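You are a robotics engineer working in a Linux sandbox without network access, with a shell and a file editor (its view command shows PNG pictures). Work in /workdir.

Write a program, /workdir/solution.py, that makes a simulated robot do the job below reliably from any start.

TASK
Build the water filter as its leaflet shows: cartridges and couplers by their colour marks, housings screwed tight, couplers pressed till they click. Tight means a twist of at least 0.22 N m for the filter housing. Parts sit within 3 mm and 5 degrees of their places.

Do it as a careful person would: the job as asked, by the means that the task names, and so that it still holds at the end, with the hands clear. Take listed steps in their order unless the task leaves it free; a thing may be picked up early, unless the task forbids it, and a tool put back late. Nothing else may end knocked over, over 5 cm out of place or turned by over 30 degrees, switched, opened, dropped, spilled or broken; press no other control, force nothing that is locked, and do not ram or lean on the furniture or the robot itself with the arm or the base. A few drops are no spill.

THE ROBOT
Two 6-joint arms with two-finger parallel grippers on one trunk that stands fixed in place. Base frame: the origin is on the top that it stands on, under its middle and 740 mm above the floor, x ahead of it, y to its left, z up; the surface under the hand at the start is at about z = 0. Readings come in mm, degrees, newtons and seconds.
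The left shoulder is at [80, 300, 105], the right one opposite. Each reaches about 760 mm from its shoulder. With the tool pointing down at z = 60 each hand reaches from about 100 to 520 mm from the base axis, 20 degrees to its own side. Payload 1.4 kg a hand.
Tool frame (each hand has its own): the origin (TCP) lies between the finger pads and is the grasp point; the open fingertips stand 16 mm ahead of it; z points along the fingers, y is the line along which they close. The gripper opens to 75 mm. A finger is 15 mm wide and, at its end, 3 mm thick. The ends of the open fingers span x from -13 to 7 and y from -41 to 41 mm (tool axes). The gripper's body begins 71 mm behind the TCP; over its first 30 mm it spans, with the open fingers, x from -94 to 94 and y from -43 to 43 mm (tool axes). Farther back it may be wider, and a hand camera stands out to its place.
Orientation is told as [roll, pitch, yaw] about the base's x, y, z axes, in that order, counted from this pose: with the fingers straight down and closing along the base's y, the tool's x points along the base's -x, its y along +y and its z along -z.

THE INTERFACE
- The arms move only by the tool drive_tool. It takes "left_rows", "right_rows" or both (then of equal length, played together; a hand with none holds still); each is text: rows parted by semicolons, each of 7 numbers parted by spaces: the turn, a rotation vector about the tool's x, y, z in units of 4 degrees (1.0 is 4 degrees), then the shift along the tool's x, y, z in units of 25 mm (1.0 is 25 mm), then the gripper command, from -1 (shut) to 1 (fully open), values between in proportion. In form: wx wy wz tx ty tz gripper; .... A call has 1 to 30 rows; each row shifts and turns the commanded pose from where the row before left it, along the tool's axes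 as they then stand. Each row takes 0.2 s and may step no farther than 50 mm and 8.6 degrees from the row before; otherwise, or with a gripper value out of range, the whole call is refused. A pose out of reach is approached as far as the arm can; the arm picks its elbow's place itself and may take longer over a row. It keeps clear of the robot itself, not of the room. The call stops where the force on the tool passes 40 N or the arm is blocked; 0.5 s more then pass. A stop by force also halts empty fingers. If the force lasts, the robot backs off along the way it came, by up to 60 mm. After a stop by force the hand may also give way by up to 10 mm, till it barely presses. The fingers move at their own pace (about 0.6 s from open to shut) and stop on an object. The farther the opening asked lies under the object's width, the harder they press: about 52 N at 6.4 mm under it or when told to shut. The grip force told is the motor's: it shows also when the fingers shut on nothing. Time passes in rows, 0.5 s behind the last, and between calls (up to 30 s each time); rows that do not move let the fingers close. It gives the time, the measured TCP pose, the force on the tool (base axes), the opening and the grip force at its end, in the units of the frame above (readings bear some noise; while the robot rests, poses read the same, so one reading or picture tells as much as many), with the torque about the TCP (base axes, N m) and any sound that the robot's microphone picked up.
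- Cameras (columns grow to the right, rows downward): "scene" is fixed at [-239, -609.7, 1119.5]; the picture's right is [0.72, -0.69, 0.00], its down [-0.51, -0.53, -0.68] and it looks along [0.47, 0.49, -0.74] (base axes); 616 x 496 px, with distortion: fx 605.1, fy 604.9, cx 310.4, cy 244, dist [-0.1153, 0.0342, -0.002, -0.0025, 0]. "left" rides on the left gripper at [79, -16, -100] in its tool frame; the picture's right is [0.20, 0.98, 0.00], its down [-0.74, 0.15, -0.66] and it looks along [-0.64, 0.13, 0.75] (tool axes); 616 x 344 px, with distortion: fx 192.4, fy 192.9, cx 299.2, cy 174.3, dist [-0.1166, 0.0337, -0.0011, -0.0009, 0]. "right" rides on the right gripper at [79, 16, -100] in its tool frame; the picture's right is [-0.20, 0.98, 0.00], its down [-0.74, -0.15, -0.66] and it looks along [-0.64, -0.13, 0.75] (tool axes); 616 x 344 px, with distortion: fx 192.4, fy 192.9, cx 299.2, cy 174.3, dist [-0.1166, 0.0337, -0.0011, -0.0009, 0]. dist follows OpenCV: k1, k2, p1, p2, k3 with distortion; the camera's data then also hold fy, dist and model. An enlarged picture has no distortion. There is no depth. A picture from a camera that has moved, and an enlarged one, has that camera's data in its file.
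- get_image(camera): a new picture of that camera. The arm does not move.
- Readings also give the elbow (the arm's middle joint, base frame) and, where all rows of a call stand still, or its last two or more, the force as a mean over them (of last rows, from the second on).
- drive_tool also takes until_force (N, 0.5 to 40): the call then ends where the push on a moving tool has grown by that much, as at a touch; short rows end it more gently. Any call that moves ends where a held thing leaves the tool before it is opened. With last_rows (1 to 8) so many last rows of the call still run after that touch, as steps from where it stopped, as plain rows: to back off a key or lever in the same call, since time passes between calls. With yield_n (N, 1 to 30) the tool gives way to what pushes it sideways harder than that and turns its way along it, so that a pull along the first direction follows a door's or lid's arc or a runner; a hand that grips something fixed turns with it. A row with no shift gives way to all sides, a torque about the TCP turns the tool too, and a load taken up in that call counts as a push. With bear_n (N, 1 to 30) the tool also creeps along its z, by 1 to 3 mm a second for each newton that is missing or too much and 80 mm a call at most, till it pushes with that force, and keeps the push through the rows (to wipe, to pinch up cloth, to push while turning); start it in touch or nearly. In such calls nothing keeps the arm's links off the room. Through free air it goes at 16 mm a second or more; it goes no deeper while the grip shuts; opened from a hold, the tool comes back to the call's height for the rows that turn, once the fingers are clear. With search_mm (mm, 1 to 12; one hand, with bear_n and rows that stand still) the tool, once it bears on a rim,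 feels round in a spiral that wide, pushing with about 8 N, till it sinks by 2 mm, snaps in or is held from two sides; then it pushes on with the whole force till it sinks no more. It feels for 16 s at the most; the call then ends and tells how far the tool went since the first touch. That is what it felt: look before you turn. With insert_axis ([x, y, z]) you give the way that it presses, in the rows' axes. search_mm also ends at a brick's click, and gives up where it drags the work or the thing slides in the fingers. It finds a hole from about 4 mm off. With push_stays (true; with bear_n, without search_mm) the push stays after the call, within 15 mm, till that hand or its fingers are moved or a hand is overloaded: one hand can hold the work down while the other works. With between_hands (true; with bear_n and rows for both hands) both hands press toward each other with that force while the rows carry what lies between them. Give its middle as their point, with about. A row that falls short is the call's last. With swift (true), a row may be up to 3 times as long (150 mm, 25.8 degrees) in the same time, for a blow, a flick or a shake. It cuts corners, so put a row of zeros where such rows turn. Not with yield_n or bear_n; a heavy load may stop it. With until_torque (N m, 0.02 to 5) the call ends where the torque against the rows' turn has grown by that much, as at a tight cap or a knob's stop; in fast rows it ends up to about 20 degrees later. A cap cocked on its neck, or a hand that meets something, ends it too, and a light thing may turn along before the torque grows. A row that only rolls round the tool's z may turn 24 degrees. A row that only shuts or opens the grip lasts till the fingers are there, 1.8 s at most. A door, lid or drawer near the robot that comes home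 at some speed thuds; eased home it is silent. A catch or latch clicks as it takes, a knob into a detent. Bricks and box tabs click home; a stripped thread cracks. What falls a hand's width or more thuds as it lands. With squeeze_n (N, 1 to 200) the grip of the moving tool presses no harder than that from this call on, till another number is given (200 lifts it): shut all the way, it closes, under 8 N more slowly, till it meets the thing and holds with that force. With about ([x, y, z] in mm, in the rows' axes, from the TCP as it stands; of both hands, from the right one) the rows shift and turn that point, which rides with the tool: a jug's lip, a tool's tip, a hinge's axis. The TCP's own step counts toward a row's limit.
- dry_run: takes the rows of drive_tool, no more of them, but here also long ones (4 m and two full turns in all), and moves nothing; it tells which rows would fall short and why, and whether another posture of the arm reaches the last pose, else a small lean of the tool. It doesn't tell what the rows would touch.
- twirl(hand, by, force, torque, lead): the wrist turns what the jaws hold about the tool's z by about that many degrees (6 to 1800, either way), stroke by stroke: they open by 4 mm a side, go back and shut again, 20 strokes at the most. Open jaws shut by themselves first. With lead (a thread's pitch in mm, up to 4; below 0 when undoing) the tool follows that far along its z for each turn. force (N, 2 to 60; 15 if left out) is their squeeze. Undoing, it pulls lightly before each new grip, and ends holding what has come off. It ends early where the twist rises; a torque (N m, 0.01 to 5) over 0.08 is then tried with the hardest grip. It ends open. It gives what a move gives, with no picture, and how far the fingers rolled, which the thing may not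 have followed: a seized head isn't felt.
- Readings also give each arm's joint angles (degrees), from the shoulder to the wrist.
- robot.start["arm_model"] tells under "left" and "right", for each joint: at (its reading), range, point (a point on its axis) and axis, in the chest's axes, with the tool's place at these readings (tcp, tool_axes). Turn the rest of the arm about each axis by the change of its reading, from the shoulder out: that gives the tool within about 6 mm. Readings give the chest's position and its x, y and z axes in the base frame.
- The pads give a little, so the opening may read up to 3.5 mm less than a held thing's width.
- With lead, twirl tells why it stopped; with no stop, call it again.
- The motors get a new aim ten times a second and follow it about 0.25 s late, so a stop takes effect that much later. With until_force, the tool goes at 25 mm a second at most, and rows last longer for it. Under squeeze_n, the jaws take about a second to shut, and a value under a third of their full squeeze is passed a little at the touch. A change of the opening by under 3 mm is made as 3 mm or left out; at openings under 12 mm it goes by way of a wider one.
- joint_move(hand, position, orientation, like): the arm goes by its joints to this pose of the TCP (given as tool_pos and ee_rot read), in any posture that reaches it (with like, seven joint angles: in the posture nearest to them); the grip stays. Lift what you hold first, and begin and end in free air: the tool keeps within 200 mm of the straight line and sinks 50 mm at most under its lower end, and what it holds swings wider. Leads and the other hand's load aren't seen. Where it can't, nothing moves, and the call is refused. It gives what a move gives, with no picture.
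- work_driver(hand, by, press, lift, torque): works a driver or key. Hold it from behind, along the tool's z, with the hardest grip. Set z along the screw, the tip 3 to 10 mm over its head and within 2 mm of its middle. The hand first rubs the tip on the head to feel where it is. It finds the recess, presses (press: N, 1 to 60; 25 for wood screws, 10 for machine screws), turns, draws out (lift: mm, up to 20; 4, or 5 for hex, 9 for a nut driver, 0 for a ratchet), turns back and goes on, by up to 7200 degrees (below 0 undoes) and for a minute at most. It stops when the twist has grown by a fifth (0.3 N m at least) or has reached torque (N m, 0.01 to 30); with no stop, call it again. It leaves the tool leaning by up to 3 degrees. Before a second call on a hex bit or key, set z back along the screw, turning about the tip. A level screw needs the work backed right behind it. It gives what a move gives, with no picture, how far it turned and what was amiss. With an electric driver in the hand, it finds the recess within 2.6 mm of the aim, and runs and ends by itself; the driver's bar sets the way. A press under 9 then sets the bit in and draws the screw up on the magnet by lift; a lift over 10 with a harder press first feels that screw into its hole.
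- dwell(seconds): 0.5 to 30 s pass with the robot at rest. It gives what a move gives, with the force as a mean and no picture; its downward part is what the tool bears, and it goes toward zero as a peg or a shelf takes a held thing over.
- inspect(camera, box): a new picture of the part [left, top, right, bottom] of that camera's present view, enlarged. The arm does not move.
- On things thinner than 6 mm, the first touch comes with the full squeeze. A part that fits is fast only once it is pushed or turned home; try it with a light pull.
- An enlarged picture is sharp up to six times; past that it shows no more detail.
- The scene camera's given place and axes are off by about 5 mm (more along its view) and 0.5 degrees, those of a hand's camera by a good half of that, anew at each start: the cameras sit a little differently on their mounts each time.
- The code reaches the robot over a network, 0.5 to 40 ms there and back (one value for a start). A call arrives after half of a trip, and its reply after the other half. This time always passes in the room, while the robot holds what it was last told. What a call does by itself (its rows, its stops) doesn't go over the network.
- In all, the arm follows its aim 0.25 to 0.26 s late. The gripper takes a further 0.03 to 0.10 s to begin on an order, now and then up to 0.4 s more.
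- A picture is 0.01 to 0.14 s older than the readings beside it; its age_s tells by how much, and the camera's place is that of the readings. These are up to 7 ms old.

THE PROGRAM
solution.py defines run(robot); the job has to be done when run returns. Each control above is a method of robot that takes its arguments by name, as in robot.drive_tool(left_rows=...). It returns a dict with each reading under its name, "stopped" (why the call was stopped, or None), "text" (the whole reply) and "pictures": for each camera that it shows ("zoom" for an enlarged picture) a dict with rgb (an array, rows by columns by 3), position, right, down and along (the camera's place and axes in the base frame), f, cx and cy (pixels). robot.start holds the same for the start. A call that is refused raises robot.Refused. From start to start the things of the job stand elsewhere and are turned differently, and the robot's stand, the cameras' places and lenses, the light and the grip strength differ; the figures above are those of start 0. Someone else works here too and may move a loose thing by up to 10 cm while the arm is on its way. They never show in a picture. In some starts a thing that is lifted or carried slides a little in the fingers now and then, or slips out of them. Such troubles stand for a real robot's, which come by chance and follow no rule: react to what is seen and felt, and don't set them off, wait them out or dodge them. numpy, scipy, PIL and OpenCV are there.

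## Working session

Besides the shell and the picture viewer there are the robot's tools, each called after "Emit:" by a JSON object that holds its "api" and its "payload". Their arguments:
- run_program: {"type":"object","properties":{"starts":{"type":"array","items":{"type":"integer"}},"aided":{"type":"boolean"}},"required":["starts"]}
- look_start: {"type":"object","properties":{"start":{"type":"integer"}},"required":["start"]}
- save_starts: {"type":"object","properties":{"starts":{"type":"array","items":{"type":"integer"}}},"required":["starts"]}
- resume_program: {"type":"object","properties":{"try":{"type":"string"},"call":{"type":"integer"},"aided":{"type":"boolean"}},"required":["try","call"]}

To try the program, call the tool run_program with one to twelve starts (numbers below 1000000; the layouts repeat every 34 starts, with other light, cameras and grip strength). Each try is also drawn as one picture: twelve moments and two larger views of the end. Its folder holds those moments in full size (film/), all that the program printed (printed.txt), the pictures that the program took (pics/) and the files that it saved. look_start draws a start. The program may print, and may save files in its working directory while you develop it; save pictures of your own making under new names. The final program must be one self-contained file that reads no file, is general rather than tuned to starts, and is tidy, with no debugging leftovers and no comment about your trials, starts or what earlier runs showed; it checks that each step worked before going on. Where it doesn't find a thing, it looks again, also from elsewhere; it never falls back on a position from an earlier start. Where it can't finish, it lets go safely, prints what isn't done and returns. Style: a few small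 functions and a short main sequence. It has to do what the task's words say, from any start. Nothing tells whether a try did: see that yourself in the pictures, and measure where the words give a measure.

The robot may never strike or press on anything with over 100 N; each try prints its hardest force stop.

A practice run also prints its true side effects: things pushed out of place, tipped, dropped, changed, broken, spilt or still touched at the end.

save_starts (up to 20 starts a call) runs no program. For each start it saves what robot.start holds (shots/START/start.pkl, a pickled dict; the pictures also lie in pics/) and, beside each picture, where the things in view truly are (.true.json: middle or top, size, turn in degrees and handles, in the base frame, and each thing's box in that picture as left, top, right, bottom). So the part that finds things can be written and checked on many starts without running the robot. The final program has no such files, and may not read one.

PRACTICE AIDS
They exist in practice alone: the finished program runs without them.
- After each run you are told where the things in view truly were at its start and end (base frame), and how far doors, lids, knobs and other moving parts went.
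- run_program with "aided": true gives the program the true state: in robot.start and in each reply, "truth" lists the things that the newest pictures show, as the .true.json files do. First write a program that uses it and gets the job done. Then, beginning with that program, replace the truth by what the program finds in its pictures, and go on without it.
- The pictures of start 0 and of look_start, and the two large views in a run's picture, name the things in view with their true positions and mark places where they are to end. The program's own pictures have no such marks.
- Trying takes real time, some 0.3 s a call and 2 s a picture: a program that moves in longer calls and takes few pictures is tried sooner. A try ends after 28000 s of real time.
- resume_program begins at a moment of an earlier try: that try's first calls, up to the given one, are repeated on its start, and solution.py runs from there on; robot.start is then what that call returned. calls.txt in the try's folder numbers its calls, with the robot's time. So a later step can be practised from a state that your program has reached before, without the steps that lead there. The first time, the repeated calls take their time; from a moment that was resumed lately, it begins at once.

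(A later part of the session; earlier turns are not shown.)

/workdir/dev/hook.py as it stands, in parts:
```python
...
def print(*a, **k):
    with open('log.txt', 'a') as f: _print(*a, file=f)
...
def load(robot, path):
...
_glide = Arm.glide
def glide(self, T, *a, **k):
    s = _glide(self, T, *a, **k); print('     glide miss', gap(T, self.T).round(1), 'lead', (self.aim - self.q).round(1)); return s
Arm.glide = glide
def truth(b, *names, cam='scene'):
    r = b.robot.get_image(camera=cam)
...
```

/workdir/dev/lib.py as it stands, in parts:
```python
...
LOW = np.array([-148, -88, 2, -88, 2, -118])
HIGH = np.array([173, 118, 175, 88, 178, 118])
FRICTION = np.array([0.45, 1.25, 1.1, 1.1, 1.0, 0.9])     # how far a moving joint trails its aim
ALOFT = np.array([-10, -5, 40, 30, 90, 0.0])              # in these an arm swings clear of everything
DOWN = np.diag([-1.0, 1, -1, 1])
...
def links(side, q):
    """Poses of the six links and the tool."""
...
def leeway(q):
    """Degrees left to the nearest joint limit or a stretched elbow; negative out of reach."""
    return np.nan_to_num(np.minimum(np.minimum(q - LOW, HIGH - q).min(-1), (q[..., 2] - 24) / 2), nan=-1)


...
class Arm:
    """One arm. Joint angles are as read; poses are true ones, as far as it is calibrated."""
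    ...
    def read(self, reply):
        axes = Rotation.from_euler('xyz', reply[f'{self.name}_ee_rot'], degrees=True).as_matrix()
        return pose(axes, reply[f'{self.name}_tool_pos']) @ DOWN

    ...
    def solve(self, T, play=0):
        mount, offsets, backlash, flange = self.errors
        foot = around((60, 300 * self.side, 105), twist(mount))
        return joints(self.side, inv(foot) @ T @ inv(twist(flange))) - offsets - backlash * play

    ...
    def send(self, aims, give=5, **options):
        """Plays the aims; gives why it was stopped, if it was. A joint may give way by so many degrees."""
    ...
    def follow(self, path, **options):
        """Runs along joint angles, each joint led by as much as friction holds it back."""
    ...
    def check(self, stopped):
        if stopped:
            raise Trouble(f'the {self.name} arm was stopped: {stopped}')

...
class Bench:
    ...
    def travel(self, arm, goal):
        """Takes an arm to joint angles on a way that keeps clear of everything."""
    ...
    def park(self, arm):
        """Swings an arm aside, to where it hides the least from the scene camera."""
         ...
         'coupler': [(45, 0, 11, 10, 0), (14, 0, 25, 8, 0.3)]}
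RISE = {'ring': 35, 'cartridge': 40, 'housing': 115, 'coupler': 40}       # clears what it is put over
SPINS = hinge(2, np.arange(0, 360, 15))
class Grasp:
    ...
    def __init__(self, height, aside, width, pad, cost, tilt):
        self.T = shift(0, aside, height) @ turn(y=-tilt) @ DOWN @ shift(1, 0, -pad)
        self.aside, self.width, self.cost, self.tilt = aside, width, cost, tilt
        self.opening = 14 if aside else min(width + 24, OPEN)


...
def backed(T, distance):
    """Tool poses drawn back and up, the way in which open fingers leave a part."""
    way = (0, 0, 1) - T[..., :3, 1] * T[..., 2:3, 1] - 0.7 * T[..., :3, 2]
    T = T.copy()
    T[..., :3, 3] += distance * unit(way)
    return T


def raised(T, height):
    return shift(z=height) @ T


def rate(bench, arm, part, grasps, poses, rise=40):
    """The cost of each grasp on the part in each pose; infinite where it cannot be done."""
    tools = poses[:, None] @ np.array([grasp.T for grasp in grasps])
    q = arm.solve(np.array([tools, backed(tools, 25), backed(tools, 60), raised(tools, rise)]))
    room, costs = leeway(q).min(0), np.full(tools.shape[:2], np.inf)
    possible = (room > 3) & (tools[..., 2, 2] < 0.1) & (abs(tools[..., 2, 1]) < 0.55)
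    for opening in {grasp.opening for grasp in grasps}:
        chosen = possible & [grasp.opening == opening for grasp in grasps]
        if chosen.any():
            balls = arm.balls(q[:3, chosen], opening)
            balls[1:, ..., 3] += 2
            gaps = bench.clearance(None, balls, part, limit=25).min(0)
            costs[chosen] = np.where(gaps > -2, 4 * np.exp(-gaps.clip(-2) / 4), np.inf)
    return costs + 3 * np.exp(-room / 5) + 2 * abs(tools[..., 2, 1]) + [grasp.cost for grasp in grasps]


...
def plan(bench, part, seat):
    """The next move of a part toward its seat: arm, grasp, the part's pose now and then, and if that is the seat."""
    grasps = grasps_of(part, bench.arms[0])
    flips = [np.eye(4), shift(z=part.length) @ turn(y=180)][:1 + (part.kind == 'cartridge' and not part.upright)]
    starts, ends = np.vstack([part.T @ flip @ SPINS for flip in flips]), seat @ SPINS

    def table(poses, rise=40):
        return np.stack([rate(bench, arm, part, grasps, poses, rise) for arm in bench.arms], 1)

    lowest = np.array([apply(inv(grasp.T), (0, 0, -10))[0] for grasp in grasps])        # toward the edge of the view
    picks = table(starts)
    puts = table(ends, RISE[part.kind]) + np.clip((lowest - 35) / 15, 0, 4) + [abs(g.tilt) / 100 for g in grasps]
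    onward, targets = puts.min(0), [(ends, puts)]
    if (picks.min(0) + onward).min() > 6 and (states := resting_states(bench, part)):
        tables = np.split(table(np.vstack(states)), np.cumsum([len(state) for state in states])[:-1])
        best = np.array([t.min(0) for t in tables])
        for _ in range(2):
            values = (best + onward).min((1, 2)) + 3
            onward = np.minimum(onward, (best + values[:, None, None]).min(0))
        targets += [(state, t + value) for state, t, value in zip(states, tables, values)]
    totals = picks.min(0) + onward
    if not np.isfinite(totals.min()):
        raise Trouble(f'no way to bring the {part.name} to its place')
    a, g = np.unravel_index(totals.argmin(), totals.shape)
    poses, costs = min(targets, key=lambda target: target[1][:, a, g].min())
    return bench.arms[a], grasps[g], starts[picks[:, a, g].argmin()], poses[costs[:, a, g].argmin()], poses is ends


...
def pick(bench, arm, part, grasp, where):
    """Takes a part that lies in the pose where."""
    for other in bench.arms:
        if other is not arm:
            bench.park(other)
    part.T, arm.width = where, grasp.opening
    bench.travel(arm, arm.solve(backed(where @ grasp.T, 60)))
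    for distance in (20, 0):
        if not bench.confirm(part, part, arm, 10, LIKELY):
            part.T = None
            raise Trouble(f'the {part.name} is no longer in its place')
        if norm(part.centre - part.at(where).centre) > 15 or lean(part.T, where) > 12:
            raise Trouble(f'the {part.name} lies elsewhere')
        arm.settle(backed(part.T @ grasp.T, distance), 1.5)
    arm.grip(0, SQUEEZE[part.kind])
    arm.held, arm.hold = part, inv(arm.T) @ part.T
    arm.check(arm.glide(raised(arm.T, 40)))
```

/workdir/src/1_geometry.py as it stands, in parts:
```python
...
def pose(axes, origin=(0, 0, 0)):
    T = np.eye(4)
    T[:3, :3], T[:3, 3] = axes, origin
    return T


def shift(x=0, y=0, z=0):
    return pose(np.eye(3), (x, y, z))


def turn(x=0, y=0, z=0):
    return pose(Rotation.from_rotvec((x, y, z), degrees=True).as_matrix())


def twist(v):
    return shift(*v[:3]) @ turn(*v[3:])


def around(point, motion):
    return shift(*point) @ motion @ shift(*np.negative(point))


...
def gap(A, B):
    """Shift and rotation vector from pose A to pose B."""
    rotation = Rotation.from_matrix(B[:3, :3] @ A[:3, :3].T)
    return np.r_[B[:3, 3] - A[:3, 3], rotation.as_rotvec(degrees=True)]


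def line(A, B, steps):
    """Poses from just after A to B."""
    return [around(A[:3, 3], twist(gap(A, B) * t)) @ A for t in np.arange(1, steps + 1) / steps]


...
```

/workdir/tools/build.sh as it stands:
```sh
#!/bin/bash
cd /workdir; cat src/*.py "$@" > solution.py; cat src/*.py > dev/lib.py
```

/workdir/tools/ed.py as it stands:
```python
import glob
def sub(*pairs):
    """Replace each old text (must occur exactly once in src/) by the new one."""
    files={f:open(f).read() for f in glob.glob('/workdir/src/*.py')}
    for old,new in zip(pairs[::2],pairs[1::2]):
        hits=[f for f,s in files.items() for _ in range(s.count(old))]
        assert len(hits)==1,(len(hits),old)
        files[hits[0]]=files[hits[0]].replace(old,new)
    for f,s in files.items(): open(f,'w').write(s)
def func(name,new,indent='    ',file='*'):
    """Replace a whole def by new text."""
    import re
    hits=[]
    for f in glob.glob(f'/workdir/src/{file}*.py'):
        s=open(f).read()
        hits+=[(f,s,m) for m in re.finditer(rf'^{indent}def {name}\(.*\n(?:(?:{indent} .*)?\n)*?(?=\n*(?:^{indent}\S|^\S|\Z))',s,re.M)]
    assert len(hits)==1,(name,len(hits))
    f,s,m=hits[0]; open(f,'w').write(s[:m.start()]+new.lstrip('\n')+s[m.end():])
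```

Emit:
{"api": "run_program", "payload": {"starts": [3,27], "aided": true}}

```text
start 3: the program ran to its end; ended at 249 s after 129 calls; force stops 0; side effects: filter base is still touched; filter ring2 is still touched; picture: runs/026_start3/film.png
truly, at the start (base frame, mm): filter base middle [404.0, 10.0, 38.0], turned -90.0 degrees; seal ring middle [274.0, 95.0, 23.0], turned -90.0 degrees; sediment cartridge middle [359.0, 323.0, 57.0], turned -74.0 degrees; seal ring middle [274.0, 10.0, 23.0], turned -90.0 degrees; carbon cartridge middle [469.0, 375.0, 57.0], turned 55.0 degrees; seal ring middle [274.0, -75.0, 23.0], turned -90.0 degrees; resin cartridge middle [177.0, 208.0, 48.0], turned -174.0 degrees; filter housing middle [462.0, -257.0, 38.0], turned 85.0 degrees; filter housing middle [372.0, -357.0, 38.0], turned 68.0 degrees; filter housing middle [292.0, -197.0, 38.0], turned -14.0 degrees; inlet coupler middle [194.0, -185.0, 14.0], turned -113.0 degrees; outlet coupler middle [192.0, 143.0, 14.0], turned 170.0 degrees; water filter board middle [379.0, 10.0, 12.0], turned -90.0 degrees; water filter leaflet middle [651.0, -26.0, 133.0], turned -90.0 degrees
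truly, at the end (base frame, mm): filter base middle [404.0, 10.0, 38.0], turned -90.0 degrees; seal ring middle [274.0, 95.0, 23.0], turned -90.0 degrees; sediment cartridge middle [359.0, 323.0, 57.0], turned -74.0 degrees; seal ring middle [274.0, 10.0, 23.0], turned -90.0 degrees; carbon cartridge middle [469.0, 375.0, 57.0], turned 55.0 degrees; seal ring middle [404.0, -76.0, 51.0], turned -34.0 degrees; resin cartridge middle [177.0, 208.0, 48.0], turned -174.0 degrees; filter housing middle [450.0, -207.0, 38.0], turned 104.0 degrees; filter housing middle [398.0, -313.0, 38.0], turned 60.0 degrees; filter housing middle [295.0, -197.0, 38.0], turned -3.0 degrees; inlet coupler middle [194.0, -185.0, 14.0], turned -113.0 degrees; outlet coupler middle [192.0, 144.0, 14.0], turned 159.0 degrees; water filter board middle [379.0, 10.0, 12.0], turned -90.0 degrees; water filter leaflet middle [651.0, -26.0, 133.0], turned -90.0 degrees

start 27: the program ran to its end; ended at 318 s after 145 calls; force stops 0; side effects: filter base is still touched; picture: runs/026_start27/film.png
truly, at the start (base frame, mm): filter base middle [417.0, 81.0, 38.0], turned 70.0 degrees; seal ring middle [262.0, 194.0, 23.0], turned -91.0 degrees; sediment cartridge middle [344.0, 362.0, 57.0], turned -149.0 degrees; seal ring middle [260.0, 109.0, 23.0], turned -91.0 degrees; carbon cartridge middle [459.0, 439.0, 57.0], turned -69.0 degrees; seal ring middle [258.0, 24.0, 23.0], turned -91.0 degrees; resin cartridge middle [271.0, 330.0, 57.0], turned 52.0 degrees; filter housing middle [470.0, -140.0, 74.0], turned -91.0 degrees; filter housing middle [455.0, -252.0, 38.0], turned -52.0 degrees; filter housing middle [300.0, -137.0, 74.0], turned -91.0 degrees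; inlet coupler middle [193.0, -83.0, 22.0], turned 161.0 degrees; outlet coupler middle [217.0, 267.0, 22.0], turned -47.0 degrees; water filter board middle [365.0, 107.0, 12.0], turned -91.0 degrees; water filter leaflet middle [649.0, 110.0, 133.0], turned -90.0 degrees; new impeller middle [239.0, -670.0, 13.0], turned -90.0 degrees
truly, at the end (base frame, mm): filter base middle [417.0, 81.0, 38.0], turned 70.0 degrees; seal ring middle [262.0, 194.0, 23.0], turned -91.0 degrees; sediment cartridge middle [344.0, 362.0, 57.0], turned -149.0 degrees; seal ring middle [260.0, 109.0, 23.0], turned -91.0 degrees; carbon cartridge middle [459.0, 439.0, 57.0], turned -69.0 degrees; seal ring middle [385.0, 1.0, 43.0], turned 100.0 degrees; resin cartridge middle [271.0, 330.0, 57.0], turned 52.0 degrees; filter housing middle [470.0, -140.0, 74.0], turned -91.0 degrees; filter housing middle [176.0, -529.0, 29.0], turned -132.0 degrees; filter housing middle [300.0, -137.0, 74.0], turned -91.0 degrees; inlet coupler middle [194.0, -78.0, 21.0], turned 72.0 degrees; outlet coupler middle [221.0, 270.0, 21.0], turned 42.0 degrees; water filter board middle [365.0, 107.0, 12.0], turned -91.0 degrees; water filter leaflet middle [649.0, 110.0, 133.0], turned -90.0 degrees
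```

```bash
cd /workdir; for s in 3 27; do sed -n '/saved cal/,$p' runs/026_start$s/log.txt | cut -c1-150 | grep -v '~~\|\^\^'; done
```

```text
saved cal 207.0
PLAN right 0 26.75 90.32292415177929 135.3104785548263 True
  f39 black ring n1 s0.83 at [263.3 -74.8  27.5] moved [-2.  -0.9  4.7] lean 1.4
     glide miss [-1.4 -0.7 -2.2 -0.3  0.3  0.1] lead [-0.6  1.   0.8 -1.  -0.9 -0.9]
     glide miss [-0.2 -1.3  0.4 -0.3  0.2 -0.1] lead [-0.5 -1.3 -0.9  0.6  0.9  0.9]
  f40 black ring n1 s0.80 at [264.9 -74.8  27.3] moved [ 1.7 -0.1 -0.2] lean 1.4
     glide miss [-0.5  0.  -0.8  0.  -0.1  0.2] lead [-0.6  1.1  0.5 -0.7 -0.9 -0.8]
     glide miss [-0.  -0.6 -0.   0.1 -0.1  0.1] lead [ 0.4 -1.  -1.2  0.8  0.9  1.1]
   lifted t=229.1 p [237.9 -76.6  78.5] F [0.7, 1.3, -3.6] M [0.13, -0.01, 0.11] open 3.9 11.7 lead [ 0.45 -1.03 -1.22  0.8   0.9   1.08]
  f41 held black ring s0.70 change [-0.75 -0.55 -0.28  2.28  0.39  0.  ]
  f42 base n1 s0.52 at [393.7   8.6  38.4] moved [-0.9 -3.6 -0.4] lean 1.2
  f43 held black ring s0.63 change [ 0.8  -0.14  0.53 -0.39  0.96  0.04]
     glide miss [-1.3  1.3 -2.5 -0.2  0.6 -0. ] lead [ 0.3 -1.9  0.9 -1.1 -0.7  0.8]
     glide miss [-0.6 -0.1 -1.8 -0.1  0.2 -0.2] lead [-0.6 -2.1  0.8 -1.   1.  -1. ]
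    t=239.6 p [378.2 -94.   76.8] F [5.0, 6.1, 1.2] M [0.04, 0.12, -0.08] open 3.4 8.4 lead [-0.57 -2.09  0.76 -0.99  1.   -0.98]
  f44 base n1 s0.52 at [394.    8.   37.9] moved [ 0.2 -0.5 -0.5] lean 1.4
  f45 held black ring s0.63 change [-0.35  0.03 -0.15 -0.2  -0.04  0.  ]
     glide miss [-1.1  0.3  0.5 -0.1  0.1  0.4] lead [ 0.2  1.2  0.7 -1.2  0.9 -0.7]
    t=243.2 p [378.  -94.4  71.6] F [2.4, 2.0, 5.3] M [0.01, 0.16, -0.12] open 3.4 8.2 lead [ 0.2   1.17  0.68 -1.15  0.94 -0.73]
     glide miss [ 0.8  1.   1.7  0.4 -0.6  0.1] lead [-0.6 -1.6  0.3 -0.6 -0.7  0.8]
     glide miss [ 0.3  1.8  1.   0.3 -0.4  0.1] lead [ 0.1  1.4 -0.9  1.   0.9 -0.9]
     glide miss [ 0.6  1.1  0.9  0.3 -0.3 -0.1] lead [-0.6  1.5 -1.   1.2 -0.6 -0.6]
     glide miss [ 0.5  1.3  1.   0.2 -0.3 -0.1] lead [ 0.1  1.6 -0.8  1.3  0.9 -0.6]
    t=247.7 p [377.8 -95.1  71.7] F [-6.6, -5.5, -0.9] M [0.11, -0.03, -0.08] open 3.4 8.2 lead [ 0.08  1.63 -0.81  1.32  0.9  -0.57]
Traceback (most recent call last):
  File "solution.py", line 1215, in run
    arm.glide(backed(arm.T, 30)); b.confirm(ring, ring.at(b.base.T @ shift(x)), arm, 10, LIKELY); print(gap(b.base.T @ shift(x), aligned(ring.T, b.bas
  File "solution.py", line 1186, in glide
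    s = _glide(self, T, *a, **k); print('     glide miss', gap(T, self.T).round(1), 'lead', (self.aim - self.q).round(1)); return s
  File "solution.py", line 742, in glide
    raise Trouble(f'out of reach of the {self.name} arm')
<run_path>.Trouble: out of reach of the right arm

saved cal 256.8
PLAN right 0 -26.75 102.8675955100709 -65.97194500297333 True
  f45 black ring n1 s0.80 at [267.7  16.9  23.2] moved [-0.6 -1.3 -0.1] lean 1.0
     glide miss [ 2.8 -2.9  0.  -0.3 -0.1 -0.2] lead [ 0.4  1.3  1.  -1.2  0.7 -0.6]
     glide miss [0.3 1.7 1.  0.6 0.1 0. ] lead [ 0.5  1.3 -0.9 -1.1 -0.6  1. ]
     glide miss [-1.5 -2.6 -0.5 -0.5  0.3  0.1] lead [-0.5  1.4  0.5  0.8  0.7  0.8]
     glide miss [-0.6  0.4  0.9 -0.  -0.1  0.2] lead [ 0.4  1.3 -0.8 -1.2 -0.7  0.7]
  f46 black ring n1 s0.82 at [269.9  17.6  24.2] moved [2.3 0.7 1. ] lean 0.7
     glide miss [ 0.3  1.5  1.4  0.4 -0.2 -0. ] lead [-0.5  1.5  0.6 -1.   0.7 -0.7]
     glide miss [-0.  -0.3 -0.1  0.1  0.  -0.1] lead [ 0.4  1.6  0.4  0.9 -0.7  0.9]
     glide miss [-0.9 -2.1 -5.1 -0.8  0.5 -0. ] lead [-0.4 -1.7 -1.3  0.9  0.8 -0.7]
   lifted t=290.7 p [294.3  19.6  69.8] F [-0.1, 0.7, -4.5] M [0.12, -0.01, -0.09] open 2.7 11.6 lead [-0.39 -1.68 -1.3   0.94  0.79 -0.66]
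  f47 held black ring s0.72 change [ 1.45  0.89  0.16 -2.6   0.46 -0.01]
  f48 base n1 s0.52 at [425.4  73.7  36.8] moved [-4.7 -1.9 -0. ] lean 1.2
  f49 held black ring s0.70 change [-1.77 -0.26 -0.28  0.21 -0.   -0.  ]
     glide miss [ 2.5  0.7 -0.4  0.2 -0.6  0.1] lead [ 0.5  1.5  0.5  1.4 -0.9  1. ]
     glide miss [-0.3 -0.7 -3.2 -0.1  0.3  0.1] lead [-0.4  1.4 -0.1  1.3 -0.8 -0.6]
     glide miss [ 2.3  0.3  0.9  0.2 -0.5 -0. ] lead [ 0.6 -1.2 -0.6  1.5  0.6  1. ]
     glide miss [ 0.3 -1.5 -3.  -0.2  0.2 -0.1] lead [ 0.2  1.4 -0.1  1.8 -0.9 -0.6]
    t=308.5 p [375.3 -13.9  74.6] F [0.2, -1.3, 2.1] M [0.03, -0.17, -0.08] open 2.7 12.3 lead [ 0.24  1.38 -0.13  1.85 -0.87 -0.61]
  f50 base n1 s0.46 at [427.  73.  37.] moved [ 1.6 -0.6  0.2] lean 1.2
  f51 held black ring s0.72 change [ 0.01 -0.15  0.11  0.24 -0.01 -0.  ]
     glide miss [-1.6 -0.   0.9 -0.3  0.5  0.2] lead [-0.5 -1.5  1.2 -1.8  0.7  1.1]
     glide miss [-1.4  0.2  0.5  0.1 -0.3  0.4] lead [-0.2 -1.   0.5 -1.4 -1.  -0.5]
     glide miss [-2.9 -0.9 -0.5 -0.3  0.4 -0.1] lead [-0.2  1.6 -1.2  1.4 -0.4  0.9]
     glide miss [-2.1  0.1 -0.3  0.   0.4  0. ] lead [-0.2  1.7 -0.9 -1.5  0.9 -0.5]
    t=315.6 p [374.1 -12.9  70.2] F [-6.7, -3.1, 0.4] M [-0.08, 0.1, -0.12] open 2.7 11.9 lead [-0.16  1.66 -0.87 -1.46  0.92 -0.47]
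     glide miss [ 0.3  0.9  1.2 -0.   0.3  0.2] lead [ 0.6 -1.6  1.7 -2.4  1.   1. ]
    t=316.8 p [374.3 -13.1  71.2] F [10.1, 6.4, 3.6] M [-0.02, 0.15, 0.06] open 2.7 12.0 lead [ 0.55 -1.56  1.68 -2.36  1.03  1.02]
Traceback (most recent call last):
  File "solution.py", line 1215, in run
    arm.glide(backed(arm.T, 30)); b.confirm(ring, ring.at(b.base.T @ shift(x)), arm, 10, LIKELY); print(gap(b.base.T @ shift(x), aligned(ring.T, b.bas
  File "solution.py", line 1186, in glide
    s = _glide(self, T, *a, **k); print('     glide miss', gap(T, self.T).round(1), 'lead', (self.aim - self.q).round(1)); return s
  File "solution.py", line 742, in glide
    raise Trouble(f'out of reach of the {self.name} arm')
<run_path>.Trouble: out of reach of the right arm
```

```bash
cd /workdir; grep -n " 207.0 s" runs/026_start3/calls.txt;  grep -n " 256.8 s" runs/026_start27/calls.txt; cat > dev/t3.py <<'EOF'
def run(robot):
    b = load(robot, '/workdir/runs/026_start3/cal.pkl')
    log = []
    try:
        for arm in b.arms:
            b.travel(arm, arm.solve(shift(400, 150 * arm.side, 200) @ turn(y=-30) @ DOWN))
            for rep in range(2):
              for rows in (1, 4):
                for step in (2.5, .1, .1, .1, .1, .2, .2, .3, .3, .5, .5, 1):
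                    a0, q0 = arm.aim.copy(), arm.q.copy()
                    d = (step + 2 * FRICTION * (step > 2)) * (1 if (rows == 1) == (rep == 0) else -1) * np.array([1, 1, -1, 1, 1, 1])
                    arm.send(np.linspace(a0, a0 + d, rows + 1)[1:] if step < 2 else np.linspace(a0, a0 + d, 7)[1:])
                    log.append((arm.side, rows, d, arm.q - q0, arm.aim - arm.q))
                    print(arm.side, rows, step, 'dq', (arm.q - q0) * np.sign(d), 'lead', (arm.aim - arm.q) * np.sign(d))
            b.park(arm)
    except Exception: print(traceback.format_exc())
    pickle.dump(log, open('log.pkl', 'wb'))
EOF
tools/build.sh dev/hook.py dev/t3.py
```

```text
98:98 207.0 s dwell
107:107 256.8 s dwell
```

Emit:
{"api": "resume_program", "payload": {"try": "026_start3", "call": 98}}

```text
start 3: the program ran to its end; ended at 350 s after 104 calls; force stops 0; side effects: none; picture: runs/027_start3/film.png
truly, at the start (base frame, mm): filter base middle [404.0, 10.0, 38.0], turned -90.0 degrees; seal ring middle [274.0, 95.0, 23.0], turned -90.0 degrees; sediment cartridge middle [359.0, 323.0, 57.0], turned -74.0 degrees; seal ring middle [274.0, 10.0, 23.0], turned -90.0 degrees; carbon cartridge middle [469.0, 375.0, 57.0], turned 55.0 degrees; seal ring middle [274.0, -75.0, 23.0], turned -90.0 degrees; resin cartridge middle [177.0, 208.0, 48.0], turned -174.0 degrees; filter housing middle [462.0, -257.0, 38.0], turned 85.0 degrees; filter housing middle [372.0, -357.0, 38.0], turned 68.0 degrees; filter housing middle [292.0, -197.0, 38.0], turned -14.0 degrees; inlet coupler middle [194.0, -185.0, 14.0], turned -113.0 degrees; outlet coupler middle [192.0, 143.0, 14.0], turned 170.0 degrees; water filter board middle [379.0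, 10.0, 12.0], turned -90.0 degrees; water filter leaflet middle [651.0, -26.0, 133.0], turned -90.0 degrees
truly, at the end (base frame, mm): filter base middle [404.0, 10.0, 38.0], turned -90.0 degrees; seal ring middle [274.0, 95.0, 23.0], turned -90.0 degrees; sediment cartridge middle [359.0, 323.0, 57.0], turned -74.0 degrees; seal ring middle [274.0, 10.0, 23.0], turned -90.0 degrees; carbon cartridge middle [469.0, 375.0, 57.0], turned 55.0 degrees; seal ring middle [274.0, -75.0, 23.0], turned -90.0 degrees; resin cartridge middle [177.0, 208.0, 48.0], turned -174.0 degrees; filter housing middle [462.0, -257.0, 38.0], turned 85.0 degrees; filter housing middle [372.0, -357.0, 38.0], turned 68.0 degrees; filter housing middle [292.0, -197.0, 38.0], turned -14.0 degrees; inlet coupler middle [194.0, -185.0, 14.0], turned -113.0 degrees; outlet coupler middle [192.0, 143.0, 14.0], turned 170.0 degrees
```

```bash
cd /workdir; head -48 runs/027_start3/log.txt | cut -c1-120; python - <<'EOF'
import pickle,numpy as np
np.set_printoptions(precision=2,suppress=True)
L=pickle.load(open('runs/027_start3/log.pkl','rb'))
for side in (1,-1):
  for sg in (1,-1):
    A=np.array([l[4] for l in L if l[0]==side and np.sign(l[2][0])==sg]); print(side,sg,A.mean(0),A.std(0))
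EOF
```

```text
1 1 2.5 dq [3.28 5.2  2.78 4.59 4.12 4.17] lead [0.86 0.71 1.18 1.19 1.36 1.13]
1 1 0.1 dq [ 0.19 -0.11 -0.12  0.05  0.31  0.3 ] lead [0.77 0.92 1.41 1.23 1.15 0.94]
1 1 0.1 dq [0.12 0.05 0.07 0.17 0.32 0.15] lead [0.75 0.97 1.44 1.17 0.93 0.88]
1 1 0.1 dq [ 0.14  0.06  0.04 -0.01 -0.05  0.13] lead [0.71 1.01 1.5  1.28 1.08 0.86]
1 1 0.1 dq [ 0.29 -0.15 -0.16 -0.05  0.09  0.18] lead [0.52 1.26 1.75 1.43 1.09 0.78]
1 1 0.2 dq [0.04 0.24 0.29 0.6  0.24 0.13] lead [0.68 1.22 1.66 1.03 1.05 0.84]
1 1 0.2 dq [0.27 0.28 0.55 0.33 0.3  0.28] lead [0.61 1.14 1.32 0.9  0.95 0.76]
1 1 0.3 dq [ 0.11  0.1  -0.06 -0.03 -0.    0.13] lead [0.8  1.34 1.68 1.23 1.25 0.94]
1 1 0.3 dq [0.52 0.78 1.05 0.81 0.64 0.33] lead [0.58 0.86 0.93 0.72 0.92 0.9 ]
1 1 0.5 dq [0.42 0.46 0.25 0.24 0.32 0.49] lead [0.66 0.9  1.18 0.98 1.1  0.92]
1 1 0.5 dq [0.76 0.15 0.09 0.34 0.68 0.55] lead [0.4  1.25 1.58 1.13 0.92 0.87]
1 1 1 dq [0.85 1.12 1.1  0.84 0.56 0.8 ] lead [0.55 1.13 1.48 1.29 1.36 1.07]
1 4 2.5 dq [2.58 2.37 1.99 2.13 2.18 2.42] lead [0.27 1.5  1.23 1.28 0.95 0.81]
1 4 0.1 dq [0.03 0.12 0.26 0.27 0.19 0.35] lead [0.34 1.48 1.08 1.11 0.86 0.56]
1 4 0.1 dq [0.03 0.02 0.14 0.2  0.13 0.14] lead [0.4  1.55 1.03 1.01 0.83 0.52]
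1 4 0.1 dq [0.06 0.27 0.27 0.15 0.08 0.08] lead [0.44 1.38 0.87 0.96 0.85 0.54]
1 4 0.1 dq [ 0.19 -0.03 -0.02  0.1   0.15  0.2 ] lead [0.36 1.52 0.99 0.95 0.81 0.44]
1 4 0.2 dq [0.01 0.03 0.04 0.01 0.   0.01] lead [0.55 1.68 1.15 1.14 1.   0.63]
1 4 0.2 dq [0.59 0.54 0.55 0.44 0.65 0.46] lead [0.16 1.34 0.8  0.9  0.56 0.37]
1 4 0.3 dq [ 0.22 -0.05 -0.05 -0.01  0.13  0.3 ] lead [0.24 1.69 1.15 1.21 0.72 0.36]
1 4 0.3 dq [0.13 0.55 0.83 0.91 0.09 0.31] lead [0.41 1.45 0.62 0.6  0.93 0.35]
1 4 0.5 dq [0.56 0.49 0.08 0.03 0.74 0.44] lead [0.35 1.46 1.03 1.07 0.69 0.42]
1 4 0.5 dq [0.39 0.56 0.92 0.62 0.28 0.41] lead [0.46 1.39 0.62 0.95 0.91 0.51]
1 4 1 dq [1.11 0.76 0.31 0.85 0.97 0.97] lead [0.36 1.63 1.31 1.1  0.94 0.54]
1 1 2.5 dq [3.48 5.6  5.25 4.6  4.52 4.27] lead [0.27 1.04 0.76 1.2  0.92 0.58]
1 1 0.1 dq [0.03 0.03 0.04 0.17 0.17 0.23] lead [0.34 1.11 0.81 1.13 0.84 0.45]
1 1 0.1 dq [-0. -0.  0. -0. -0. -0.] lead [0.44 1.21 0.91 1.23 0.94 0.55]
1 1 0.1 dq [ 0.39 -0.01  0.04  0.04  0.34  0.26] lead [0.15 1.32 0.98 1.29 0.7  0.39]
1 1 0.1 dq [-0.01  0.02  0.02  0.03  0.09 -0.  ] lead [0.25 1.4  1.05 1.36 0.7  0.49]
1 1 0.2 dq [ 0.26 -0.06 -0.11  0.15  0.34  0.17] lead [0.19 1.66 1.36 1.42 0.57 0.52]
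1 1 0.2 dq [-0.02  0.05  0.08  0.15  0.01  0.08] lead [0.41 1.81 1.48 1.47 0.75 0.64]
1 1 0.3 dq [0.59 0.19 0.05 0.27 0.35 0.31] lead [0.12 1.93 1.73 1.5  0.7  0.63]
1 1 0.3 dq [0.03 0.78 0.75 0.54 0.13 0.53] lead [0.39 1.45 1.27 1.26 0.87 0.4 ]
1 1 0.5 dq [0.52 0.64 0.69 0.56 0.4  0.43] lead [0.37 1.31 1.09 1.2  0.97 0.46]
1 1 0.5 dq [0.55 0.48 0.76 0.61 0.51 0.34] lead [0.33 1.33 0.82 1.1  0.96 0.62]
1 1 1 dq [1.04 0.76 0.55 0.72 1.   1.1 ] lead [0.28 1.57 1.28 1.38 0.96 0.52]
1 4 2.5 dq [2.84 2.82 2.34 2.23 2.7  2.9 ] lead [0.28 0.61 1.08 1.09 0.84 0.88]
1 4 0.1 dq [ 0.05 -0.06 -0.07 -0.02  0.33  0.22] lead [0.33 0.77 1.25 1.22 0.61 0.76]
1 4 0.1 dq [0.01 0.03 0.06 0.03 0.   0.01] lead [0.42 0.84 1.29 1.29 0.71 0.85]
1 4 0.1 dq [0.05 0.02 0.07 0.06 0.02 0.05] lead [0.47 0.92 1.32 1.33 0.78 0.9 ]
1 4 0.1 dq [0.14 0.54 0.59 0.92 0.18 0.06] lead [0.42 0.48 0.84 0.51 0.71 0.94]
1 4 0.2 dq [0.21 0.01 0.06 0.08 0.09 0.19] lead [0.42 0.67 0.97 0.62 0.82 0.95]
1 4 0.2 dq [0.01 0.03 0.06 0.03 0.   0.01] lead [0.61 0.83 1.11 0.79 1.02 1.14]
1 4 0.3 dq [0.45 0.37 0.08 0.23 0.63 0.74] lead [0.46 0.76 1.33 0.87 0.69 0.7 ]
1 4 0.3 dq [0.04 0.06 0.12 0.06 0.02 0.04] lead [0.72 1.   1.51 1.1  0.97 0.97]
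1 4 0.5 dq [0.61 0.48 0.76 0.65 0.5  0.42] lead [0.61 1.02 1.25 0.95 0.96 1.04]
1 4 0.5 dq [0.53 0.45 0.33 0.39 0.58 0.46] lead [0.59 1.07 1.42 1.07 0.89 1.08]
1 4 1 dq [1.04 1.02 0.93 1.   0.89 1.1 ] lead [0.55 1.05 1.49 1.07 1.   0.98]
1 1 [ 0.57  0.95 -1.33  1.06  0.96  0.92] [0.15 0.21 0.23 0.23 0.19 0.11]
1 -1 [-0.33 -1.47  1.06 -1.16 -0.83 -0.51] [0.11 0.2  0.26 0.2  0.13 0.11]
-1 1 [ 0.42  1.26 -1.47  1.28  1.09  0.91] [0.13 0.16 0.21 0.18 0.19 0.18]
-1 -1 [-0.69 -1.38  0.48 -0.93 -0.91 -0.93] [0.12 0.21 0.29 0.22 0.17 0.15]
```

```bash
cd /workdir; cat > dev/t3.py <<'EOF'
def run(robot):
    b = load(robot, '/workdir/runs/026_start3/cal.pkl')
    try:
        arm = b.arms[0]
        b.travel(arm, arm.solve(shift(400, 150 * arm.side, 200) @ turn(y=-30) @ DOWN))
        for j, step in ((0, .05), (1, .05), (3, .05), (4, .05), (5, .05)):
            e = np.eye(6)[j]
            arm.send(np.linspace(arm.aim, arm.aim + 4 * e, 7)[1:]); out = []; T0 = arm.read(arm.reply); q0 = arm.q
            axis = links(1, arm.q + e)[-1]; d = gap(links(1, arm.q)[-1], axis)
            for i in range(24):
                arm.send([arm.aim + step * e]); g = gap(T0, arm.read(arm.reply)); out.append(g[:3] @ d[:3] / (d[:3] @ d[:3]))
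            print(j, 'mm/deg %.1f' % norm(d[:3]), np.diff(np.r_[0, out]), 'others', arm.q - q0)
    except Exception: print(traceback.format_exc())
EOF
tools/build.sh dev/hook.py dev/t3.py
```

```text
(no output)
```

Emit:
{"api": "resume_program", "payload": {"try": "026_start3", "call": 98}}

```text
start 3: the program ran to its end; ended at 314 s after 127 calls; force stops 0; side effects: none; picture: runs/028_start3/film.png
truly, at the start (base frame, mm): filter base middle [404.0, 10.0, 38.0], turned -90.0 degrees; seal ring middle [274.0, 95.0, 23.0], turned -90.0 degrees; sediment cartridge middle [359.0, 323.0, 57.0], turned -74.0 degrees; seal ring middle [274.0, 10.0, 23.0], turned -90.0 degrees; carbon cartridge middle [469.0, 375.0, 57.0], turned 55.0 degrees; seal ring middle [274.0, -75.0, 23.0], turned -90.0 degrees; resin cartridge middle [177.0, 208.0, 48.0], turned -174.0 degrees; filter housing middle [462.0, -257.0, 38.0], turned 85.0 degrees; filter housing middle [372.0, -357.0, 38.0], turned 68.0 degrees; filter housing middle [292.0, -197.0, 38.0], turned -14.0 degrees; inlet coupler middle [194.0, -185.0, 14.0], turned -113.0 degrees; outlet coupler middle [192.0, 143.0, 14.0], turned 170.0 degrees; water filter board middle [379.0, 10.0, 12.0], turned -90.0 degrees; water filter leaflet middle [651.0, -26.0, 133.0], turned -90.0 degrees
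truly, at the end (base frame, mm): filter base middle [404.0, 10.0, 38.0], turned -90.0 degrees; seal ring middle [274.0, 95.0, 23.0], turned -90.0 degrees; sediment cartridge middle [359.0, 323.0, 57.0], turned -74.0 degrees; seal ring middle [274.0, 10.0, 23.0], turned -90.0 degrees; carbon cartridge middle [469.0, 375.0, 57.0], turned 55.0 degrees; seal ring middle [274.0, -75.0, 23.0], turned -90.0 degrees; resin cartridge middle [177.0, 208.0, 48.0], turned -174.0 degrees; filter housing middle [462.0, -257.0, 38.0], turned 85.0 degrees; filter housing middle [372.0, -357.0, 38.0], turned 68.0 degrees; filter housing middle [292.0, -197.0, 38.0], turned -14.0 degrees; inlet coupler middle [194.0, -185.0, 14.0], turned -113.0 degrees; outlet coupler middle [192.0, 143.0, 14.0], turned 170.0 degrees; water filter board middle [379.0, 10.0, 12.0], turned -90.0 degrees; water filter leaflet middle [651.0, -26.0, 133.0], turned -90.0 degrees
```

```bash
cd /workdir; cat runs/028_start3/log.txt
```

```text
0 mm/deg 6.6 [ 0.03  0.16  0.14  0.03  0.02  0.02  0.08  0.    0.02  0.08  0.05  0.14  0.01  0.01  0.01  0.1   0.02  0.    0.04  0.32  0.    0.01  0.05 -0.01] others [ 1.32  0.05  0.33  0.25 -0.07  0.11]
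1 mm/deg 6.3 [ 0.01  0.02 -0.    0.18  0.    0.02  0.    0.01  0.01  0.02  0.01  0.04  0.02  0.03  0.72  0.02  0.    0.01  0.02  0.01  0.13  0.13  0.05  0.  ] others [ 0.14  1.46 -0.02  0.19  0.05  0.23]
3 mm/deg 4.2 [ 0.19  0.01  0.02  0.04  0.34 -0.01  0.03 -0.    0.02  0.01  0.34  0.07  0.    0.01  0.02  0.03  0.02  0.    0.48  0.05  0.2   0.07  0.01  0.01] others [0.01 0.12 0.16 1.83 0.03 0.01]
4 mm/deg 2.9 [ 0.    0.07 -0.03  0.05  0.   -0.04  0.41  0.04  0.    0.    0.    0.07 -0.01 -0.01  0.    0.21  0.1   0.12 -0.01  0.   -0.01  0.03 -0.02  0.  ] others [0.11 0.01 0.12 0.25 1.22 0.02]
5 mm/deg 0.8 [ 0.13  0.04  0.    0.   -0.24  0.41  0.28  0.13  0.04  0.    0.    0.    0.03  0.    0.01  0.61  0.13  0.04  0.   -0.37  0.    0.28  0.03  0.38] others [0.09 0.12 0.06 0.07 0.08 1.48]
```

```bash
cd /workdir
python - <<'EOF'
import sys; sys.path+=['tools']
from ed import *
func('settle','''
    def settle(self, T, within=0.7, point=(0, 0, 0)):
        """Brings the tool to a pose, and above all a point that rides with it; tells whether it got there.

        Joints stick and slip, so each try moves only those that do more good than harm."""
        def miss(A):
            return gap(A @ shift(*point), T @ shift(*point)) * (1, 1, 0.5, 0.6, 0.6, 0.2)

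        if norm(miss(self.T)) > 6:
            self.check(self.glide(T))
        for _ in range(8):
            if norm(error := miss(self.T)) < within:
                return True
            J = np.array([error - miss(A) for A in self.pose(self.q + np.eye(6), self.play)]).T
            steps = np.linalg.pinv(J * SUBSETS[:, None]) @ error
            costs = ((steps @ J.T - error) ** 2).sum(1) + SUBSETS @ ((J * SCATTER) ** 2).sum(0)
            self.nudge(steps[costs.argmin()] * SUBSETS[costs.argmin()])

    def nudge(self, step):
        """Turns joints by a little, with a run-up, and learns how far they trail their aims."""
        moving, up, joint = step != 0, (step > 0).astype(int), np.arange(6)
        goal = self.q + step - self.errors[2] * (np.sign(step) - self.play)
        run_up = np.where(moving & (abs(step) < 0.5), goal - 0.5 * np.sign(step) + self.lag[1 - up, joint], self.aim)
        aim = np.where(moving, goal + self.lag[up, joint], self.aim)
        self.check(self.send([run_up, *np.linspace(run_up, aim, 4)]))
        self.lag[up, joint] += 0.5 * moving * np.clip(goal - self.q, -0.5, 0.5)
        self.lag = np.clip(self.lag, np.outer((-2, 0.2), FRICTION), np.outer((-0.2, 2), FRICTION))

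    def tipped(self, q, height):
        """Joint angles that raise the tool by the shoulder alone, which keeps it from wandering aside."""
        step = np.eye(6)[1]
        return q + step * height / (self.pose(q + step) - self.pose(q))[2, 3]

    def above(self, T, height):
        return self.pose(self.tipped(self.solve(T), height))

    def dip(self, depth, **options):
        return self.follow(np.linspace(self.q, self.tipped(self.q, -depth), int(abs(depth) / 2) + 3)[1:], **options)

    def withdraw(self, T):
        """Goes straight toward a pose, as well as the joints allow."""
        path = np.clip(self.solve(np.array(line(self.T, T, 8))), LOW + 1, HIGH - 1)
        self.check(self.follow(path[leeway(path) > 0]))
''')
sub("""ALOFT = np.array([-10""","""SCATTER = np.array([0.12, 0.2, 0.2, 0.17, 0.13, 0.15])    # and how unsure that is
SUBSETS = np.array(list(itertools.product((0, 1), repeat=6))[1:])
ALOFT = np.array([-10""")
sub("""        self.aside, self.width, self.cost, self.tilt = aside, width, cost, tilt
""","""        self.aside, self.width, self.cost, self.tilt = aside, width, cost, tilt
        self.dip = around((0, aside, 0), turn(x=8 * np.sign(aside)))        # a ring goes on with its far side first
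""",
"def rate(bench, arm, part, grasps, poses, rise=40):","def rate(bench, arm, part, grasps, poses, seating=False):",
"""    tools = poses[:, None] @ np.array([grasp.T for grasp in grasps])
    q = arm.solve(np.array([tools, backed(tools, 25), backed(tools, 60), raised(tools, rise)]))
""","""    tools = poses[:, None] @ np.array([grasp.dip @ grasp.T if seating else grasp.T for grasp in grasps])
    q = arm.solve(np.array([tools, backed(tools, 25), backed(tools, 60), raised(tools, RISE[part.kind] if seating else 40)]))
""",
"""    def table(poses, rise=40):
        return np.stack([rate(bench, arm, part, grasps, poses, rise) for arm in bench.arms], 1)""",
"""    def table(poses, seating=False):
        return np.stack([rate(bench, arm, part, grasps, poses, seating) for arm in bench.arms], 1)""",
"table(ends, RISE[part.kind])","table(ends, True)",
"RISE = {'ring': 35,","RISE = {'ring': 25,",
"    arm.check(arm.glide(raised(arm.T, 40)))","    arm.withdraw(raised(arm.T, 40))")
s=open('dev/hook.py').read()
s=s.replace("""def glide(self, T, *a, **k):
    s = _glide(self, T, *a, **k); print('     glide miss', gap(T, self.T).round(1), 'lead', (self.aim - self.q).round(1)); return s
Arm.glide = glide
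""","""_settle, _nudge = Arm.settle, Arm.nudge
def nudge(self, step):
    q = self.q; _nudge(self, step); self.tries += 1
    if VERBOSE: print('       nudge', step, 'did', self.q - q)
def settle(self, T, within=0.7, point=(0, 0, 0)):
    self.tries = 0; s = _settle(self, T, within, point); print('     settle', s, self.tries, 'miss', gap(T @ shift(*point), self.T @ shift(*point)).round(1)); return s
Arm.settle, Arm.nudge, VERBOSE = settle, nudge, False
""")
open('dev/hook.py','w').write(s)
EOF
cat > dev/t3.py <<'EOF'
VERBOSE = True
def run(robot):
    b = load(robot, '/workdir/runs/026_start3/cal.pkl')
    try:
        for arm in b.arms:
            b.travel(arm, arm.solve(shift(400, 150 * arm.side, 200) @ turn(y=-30) @ DOWN))
            for i in range(12):
                T = shift(380, 150 * arm.side, 190) @ twist(b.random.normal(size=6) * (8, 8, 8, 3, 3, 8)) @ turn(y=-25 - 3 * i) @ DOWN
                arm.settle(arm.above(T, 5), 0.7, (0, 0, 40)); arm.dip(5); print('   after dip', gap(T @ shift(z=40), arm.T @ shift(z=40)).round(1), arm.reply['clock'])
            print(arm.lag)
            b.park(arm)
    except Exception: print(traceback.format_exc())
EOF
tools/build.sh dev/hook.py dev/t3.py
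```

```text
(no output)
```

Emit:
{"api": "resume_program", "payload": {"try": "026_start3", "call": 98}}

```text
start 3: the program ran to its end; ended at 513 s after 178 calls; force stops 0; side effects: none; picture: runs/029_start3/film.png
truly, at the start (base frame, mm): filter base middle [404.0, 10.0, 38.0], turned -90.0 degrees; seal ring middle [274.0, 95.0, 23.0], turned -90.0 degrees; sediment cartridge middle [359.0, 323.0, 57.0], turned -74.0 degrees; seal ring middle [274.0, 10.0, 23.0], turned -90.0 degrees; carbon cartridge middle [469.0, 375.0, 57.0], turned 55.0 degrees; seal ring middle [274.0, -75.0, 23.0], turned -90.0 degrees; resin cartridge middle [177.0, 208.0, 48.0], turned -174.0 degrees; filter housing middle [462.0, -257.0, 38.0], turned 85.0 degrees; filter housing middle [372.0, -357.0, 38.0], turned 68.0 degrees; filter housing middle [292.0, -197.0, 38.0], turned -14.0 degrees; inlet coupler middle [194.0, -185.0, 14.0], turned -113.0 degrees; outlet coupler middle [192.0, 143.0, 14.0], turned 170.0 degrees; water filter board middle [379.0, 10.0, 12.0], turned -90.0 degrees; water filter leaflet middle [651.0, -26.0, 133.0], turned -90.0 degrees
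truly, at the end (base frame, mm): filter base middle [404.0, 10.0, 38.0], turned -90.0 degrees; seal ring middle [274.0, 95.0, 23.0], turned -90.0 degrees; sediment cartridge middle [359.0, 323.0, 57.0], turned -74.0 degrees; seal ring middle [274.0, 10.0, 23.0], turned -90.0 degrees; carbon cartridge middle [469.0, 375.0, 57.0], turned 55.0 degrees; seal ring middle [274.0, -75.0, 23.0], turned -90.0 degrees; resin cartridge middle [177.0, 208.0, 48.0], turned -174.0 degrees; filter housing middle [462.0, -257.0, 38.0], turned 85.0 degrees; filter housing middle [372.0, -357.0, 38.0], turned 68.0 degrees; filter housing middle [292.0, -197.0, 38.0], turned -14.0 degrees; inlet coupler middle [194.0, -185.0, 14.0], turned -113.0 degrees; outlet coupler middle [192.0, 143.0, 14.0], turned 170.0 degrees
```

```bash
cd /workdir; head -24 runs/029_start3/log.txt; grep -v nudge runs/029_start3/log.txt
```

```text
       nudge [ 0.   -0.2   0.    0.    0.    2.06] did [ 0.1  -0.13  0.29  0.3  -0.03  2.07]
       nudge [ 0.   -0.26  0.   -0.64  0.   -1.08] did [ 0.03 -0.36  0.08 -0.79  0.01 -1.43]
     settle True 2 miss [ 0.3  0.   0.4 -0.4 -0.5  0.7]
   after dip [ 1.2 -0.6 -1.9 -0.2 -0.5  0.5] 223.8
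       nudge [ 0.   -0.   -0.   -0.57 -0.71 -0.85] did [ 0.02 -0.08 -0.02 -0.66 -0.9  -1.14]
       nudge [ 0.    0.    0.    0.    0.   -0.82] did [-0.04 -0.06  0.09 -0.21 -0.42 -1.02]
       nudge [ 0.    0.    0.    0.    0.   -1.25] did [ 0.01 -0.    0.02 -0.02 -0.08 -1.04]
       nudge [ 0.   -0.    0.    0.    0.   -0.71] did [ 0.01  0.05 -0.02 -0.02  0.06 -0.6 ]
       nudge [0.   0.   0.   0.26 0.63 2.9 ] did [ 0.   -0.02  0.01  0.3   0.91  2.83]
       nudge [0.   0.   0.   0.   0.   0.72] did [-0.    0.04 -0.08  0.4   0.24  1.01]
       nudge [ 0.   -0.    0.   -0.29  0.    0.73] did [ 0.01 -0.04  0.1  -0.1  -0.06  0.79]
       nudge [ 0.    0.   -0.   -0.28  0.   -0.37] did [ 0.04 -0.05 -0.01 -0.55  0.05 -0.33]
     settle None 8 miss [ 1.2 -0.6  0.1 -1.  -0.3 -0. ]
   after dip [ 1.8 -0.2 -2.5 -0.6 -0.  -0.3] 239.0
       nudge [ 0.   -0.   -0.   -0.47  0.   -1.27] did [ 0.1  -0.12  0.16 -0.15  0.15 -1.3 ]
       nudge [ 0.   -0.    0.   -0.47  0.    0.  ] did [-0.01  0.02 -0.01 -0.43  0.05 -0.34]
     settle True 2 miss [-0.2  0.3  0.3  0.6 -0.5 -1. ]
   after dip [ 1.9 -1.7 -2.3  0.8 -0.4 -1.2] 245.3
       nudge [ 0.   -0.83  0.   -0.54  0.   -0.37] did [-0.03 -0.38 -0.79 -0.41  0.06 -0.52]
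       nudge [ 0.   -0.    0.    0.66  0.    0.63] did [ 0.   -0.57  0.03  0.57 -0.04  0.84]
       nudge [ 0.    0.72 -0.    0.    0.   -0.45] did [ 0.16  0.72 -0.21  0.32  0.18 -0.51]
     settle True 3 miss [-0.5 -0.2  0.4  0.2  0.1  0. ]
   after dip [ 0.  -0.3  0.3  0.4  0.2 -0.3] 253.2
       nudge [ 0.    0.22 -0.   -0.22  0.    0.23] did [ 0.02  0.62  0.26 -0.03 -0.05 -0.02]
     settle True 2 miss [ 0.3  0.   0.4 -0.4 -0.5  0.7]
   after dip [ 1.2 -0.6 -1.9 -0.2 -0.5  0.5] 223.8
     settle None 8 miss [ 1.2 -0.6  0.1 -1.  -0.3 -0. ]
   after dip [ 1.8 -0.2 -2.5 -0.6 -0.  -0.3] 239.0
     settle True 2 miss [-0.2  0.3  0.3  0.6 -0.5 -1. ]
   after dip [ 1.9 -1.7 -2.3  0.8 -0.4 -1.2] 245.3
     settle True 3 miss [-0.5 -0.2  0.4  0.2  0.1  0. ]
   after dip [ 0.  -0.3  0.3  0.4  0.2 -0.3] 253.2
     settle None 8 miss [-0.3  0.9  1.3 -1.  -0.3  0.1]
   after dip [-0.5  0.9  0.7 -1.  -0.1  0.2] 268.5
     settle None 8 miss [-0.3  0.8 -1.2  0.6  0.2  0.5]
   after dip [-0.8  2.3 -0.5  0.4  0.2  1. ] 283.7
     settle None 8 miss [ 0.1  0.6 -0.7  1.4 -0.2 -0.9]
   after dip [-0.3 -0.3  0.7  1.2 -0.2 -1.2] 299.7
     settle None 8 miss [-0.1 -0.6 -0.8  0.1 -0.  -1.8]
   after dip [ 0.8 -1.1  2.4 -0.4 -0.6 -1.7] 315.2
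     settle None 8 miss [-0.1  1.2 -1.  -0.1  0.  -0.5]
   after dip [-0.5  2.1  0.   0.  -0.1 -0.2] 331.0
     settle None 8 miss [-0.6  0.1 -2.5  0.7 -0.  -0.2]
   after dip [-1.2 -0.6 -2.3  0.8  0.  -0.5] 347.1
     settle True 1 miss [-0.1 -0.1 -0.3  0.1 -0.1  0.3]
   after dip [ 2.4 -2.1  4.6 -0.3 -1.1  0.1] 351.6
     settle None 8 miss [ 1.3  0.9  1.9 -0.1 -0.5 -0.5]
   after dip [-0.3  2.   2.8 -0.1 -0.5 -0.1] 367.5
[[-0.45 -0.91 -1.1  -1.5  -0.9  -0.86]
 [ 0.45  0.72  0.85  1.32  1.07  0.92]]
     settle True 3 miss [ 0.1 -0.1  0.3 -0.1 -0.1 -0.9]
   after dip [-0.2 -0.2  0.9 -0.3 -0.3 -0.8] 394.0
     settle None 8 miss [-1.1  0.4  1.  -0.5 -0.3  1.1]
   after dip [-1.2 -0.4  0.9 -0.7 -0.2  1.4] 410.1
     settle None 8 miss [-0.4  0.4  1.   0.5 -0.7  0.8]
   after dip [-0.7  0.5  2.3  0.5 -1.   1. ] 426.8
     settle True 1 miss [ 0.2 -0.2 -0.3 -0.8 -0.1  0.9]
   after dip [-0.  -0.1  0.4 -1.  -0.1  1.1] 431.6
     settle True 3 miss [-0.2 -0.2  0.1  0.5 -0.3 -0.8]
   after dip [ 0.5  0.3  0.7  0.8 -0.6 -0.9] 439.1
     settle None 8 miss [ 0.  -0.4  2.4 -0.3 -1.  -0.1]
   after dip [ 0.3  0.1  1.1 -0.1 -0.9 -0.4] 454.7
     settle True 3 miss [ 0.1 -0.1 -0.6  0.  -0.5 -0.2]
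   after dip [-0.2 -0.7  0.7 -0.1 -0.7  0.2] 462.1
     settle None 8 miss [0.4 2.3 0.6 0.7 0.4 0. ]
   after dip [-0.9  2.3 -2.7  0.6  1.1 -0.1] 477.9
     settle True 4 miss [-0.2 -0.5 -0.3 -0.3  0.3  0. ]
   after dip [ 1.4  1.5  1.3  0.4 -0.2 -0.3] 488.4
     settle True 3 miss [ 0.3  0.1 -0.2  0.2 -0.1  0.5]
   after dip [ 0.7  1.9  1.1  0.7 -0.3  0.8] 496.6
     settle True 1 miss [-0.4  0.1  0.5 -0.6 -0.   0.9]
   after dip [-0.4  0.6 -0.1 -0.7  0.1  1.2] 501.4
     settle True 0 miss [-0.  -0.2 -0.7  0.3 -0.  -0.1]
   after dip [ 0.3 -0.5  0.   0.5 -0.3 -0.5] 504.7
[[-0.39 -1.25 -1.08 -1.19 -1.05 -1.07]
 [ 0.45  0.83  1.1   1.17  1.3   1.15]]
```

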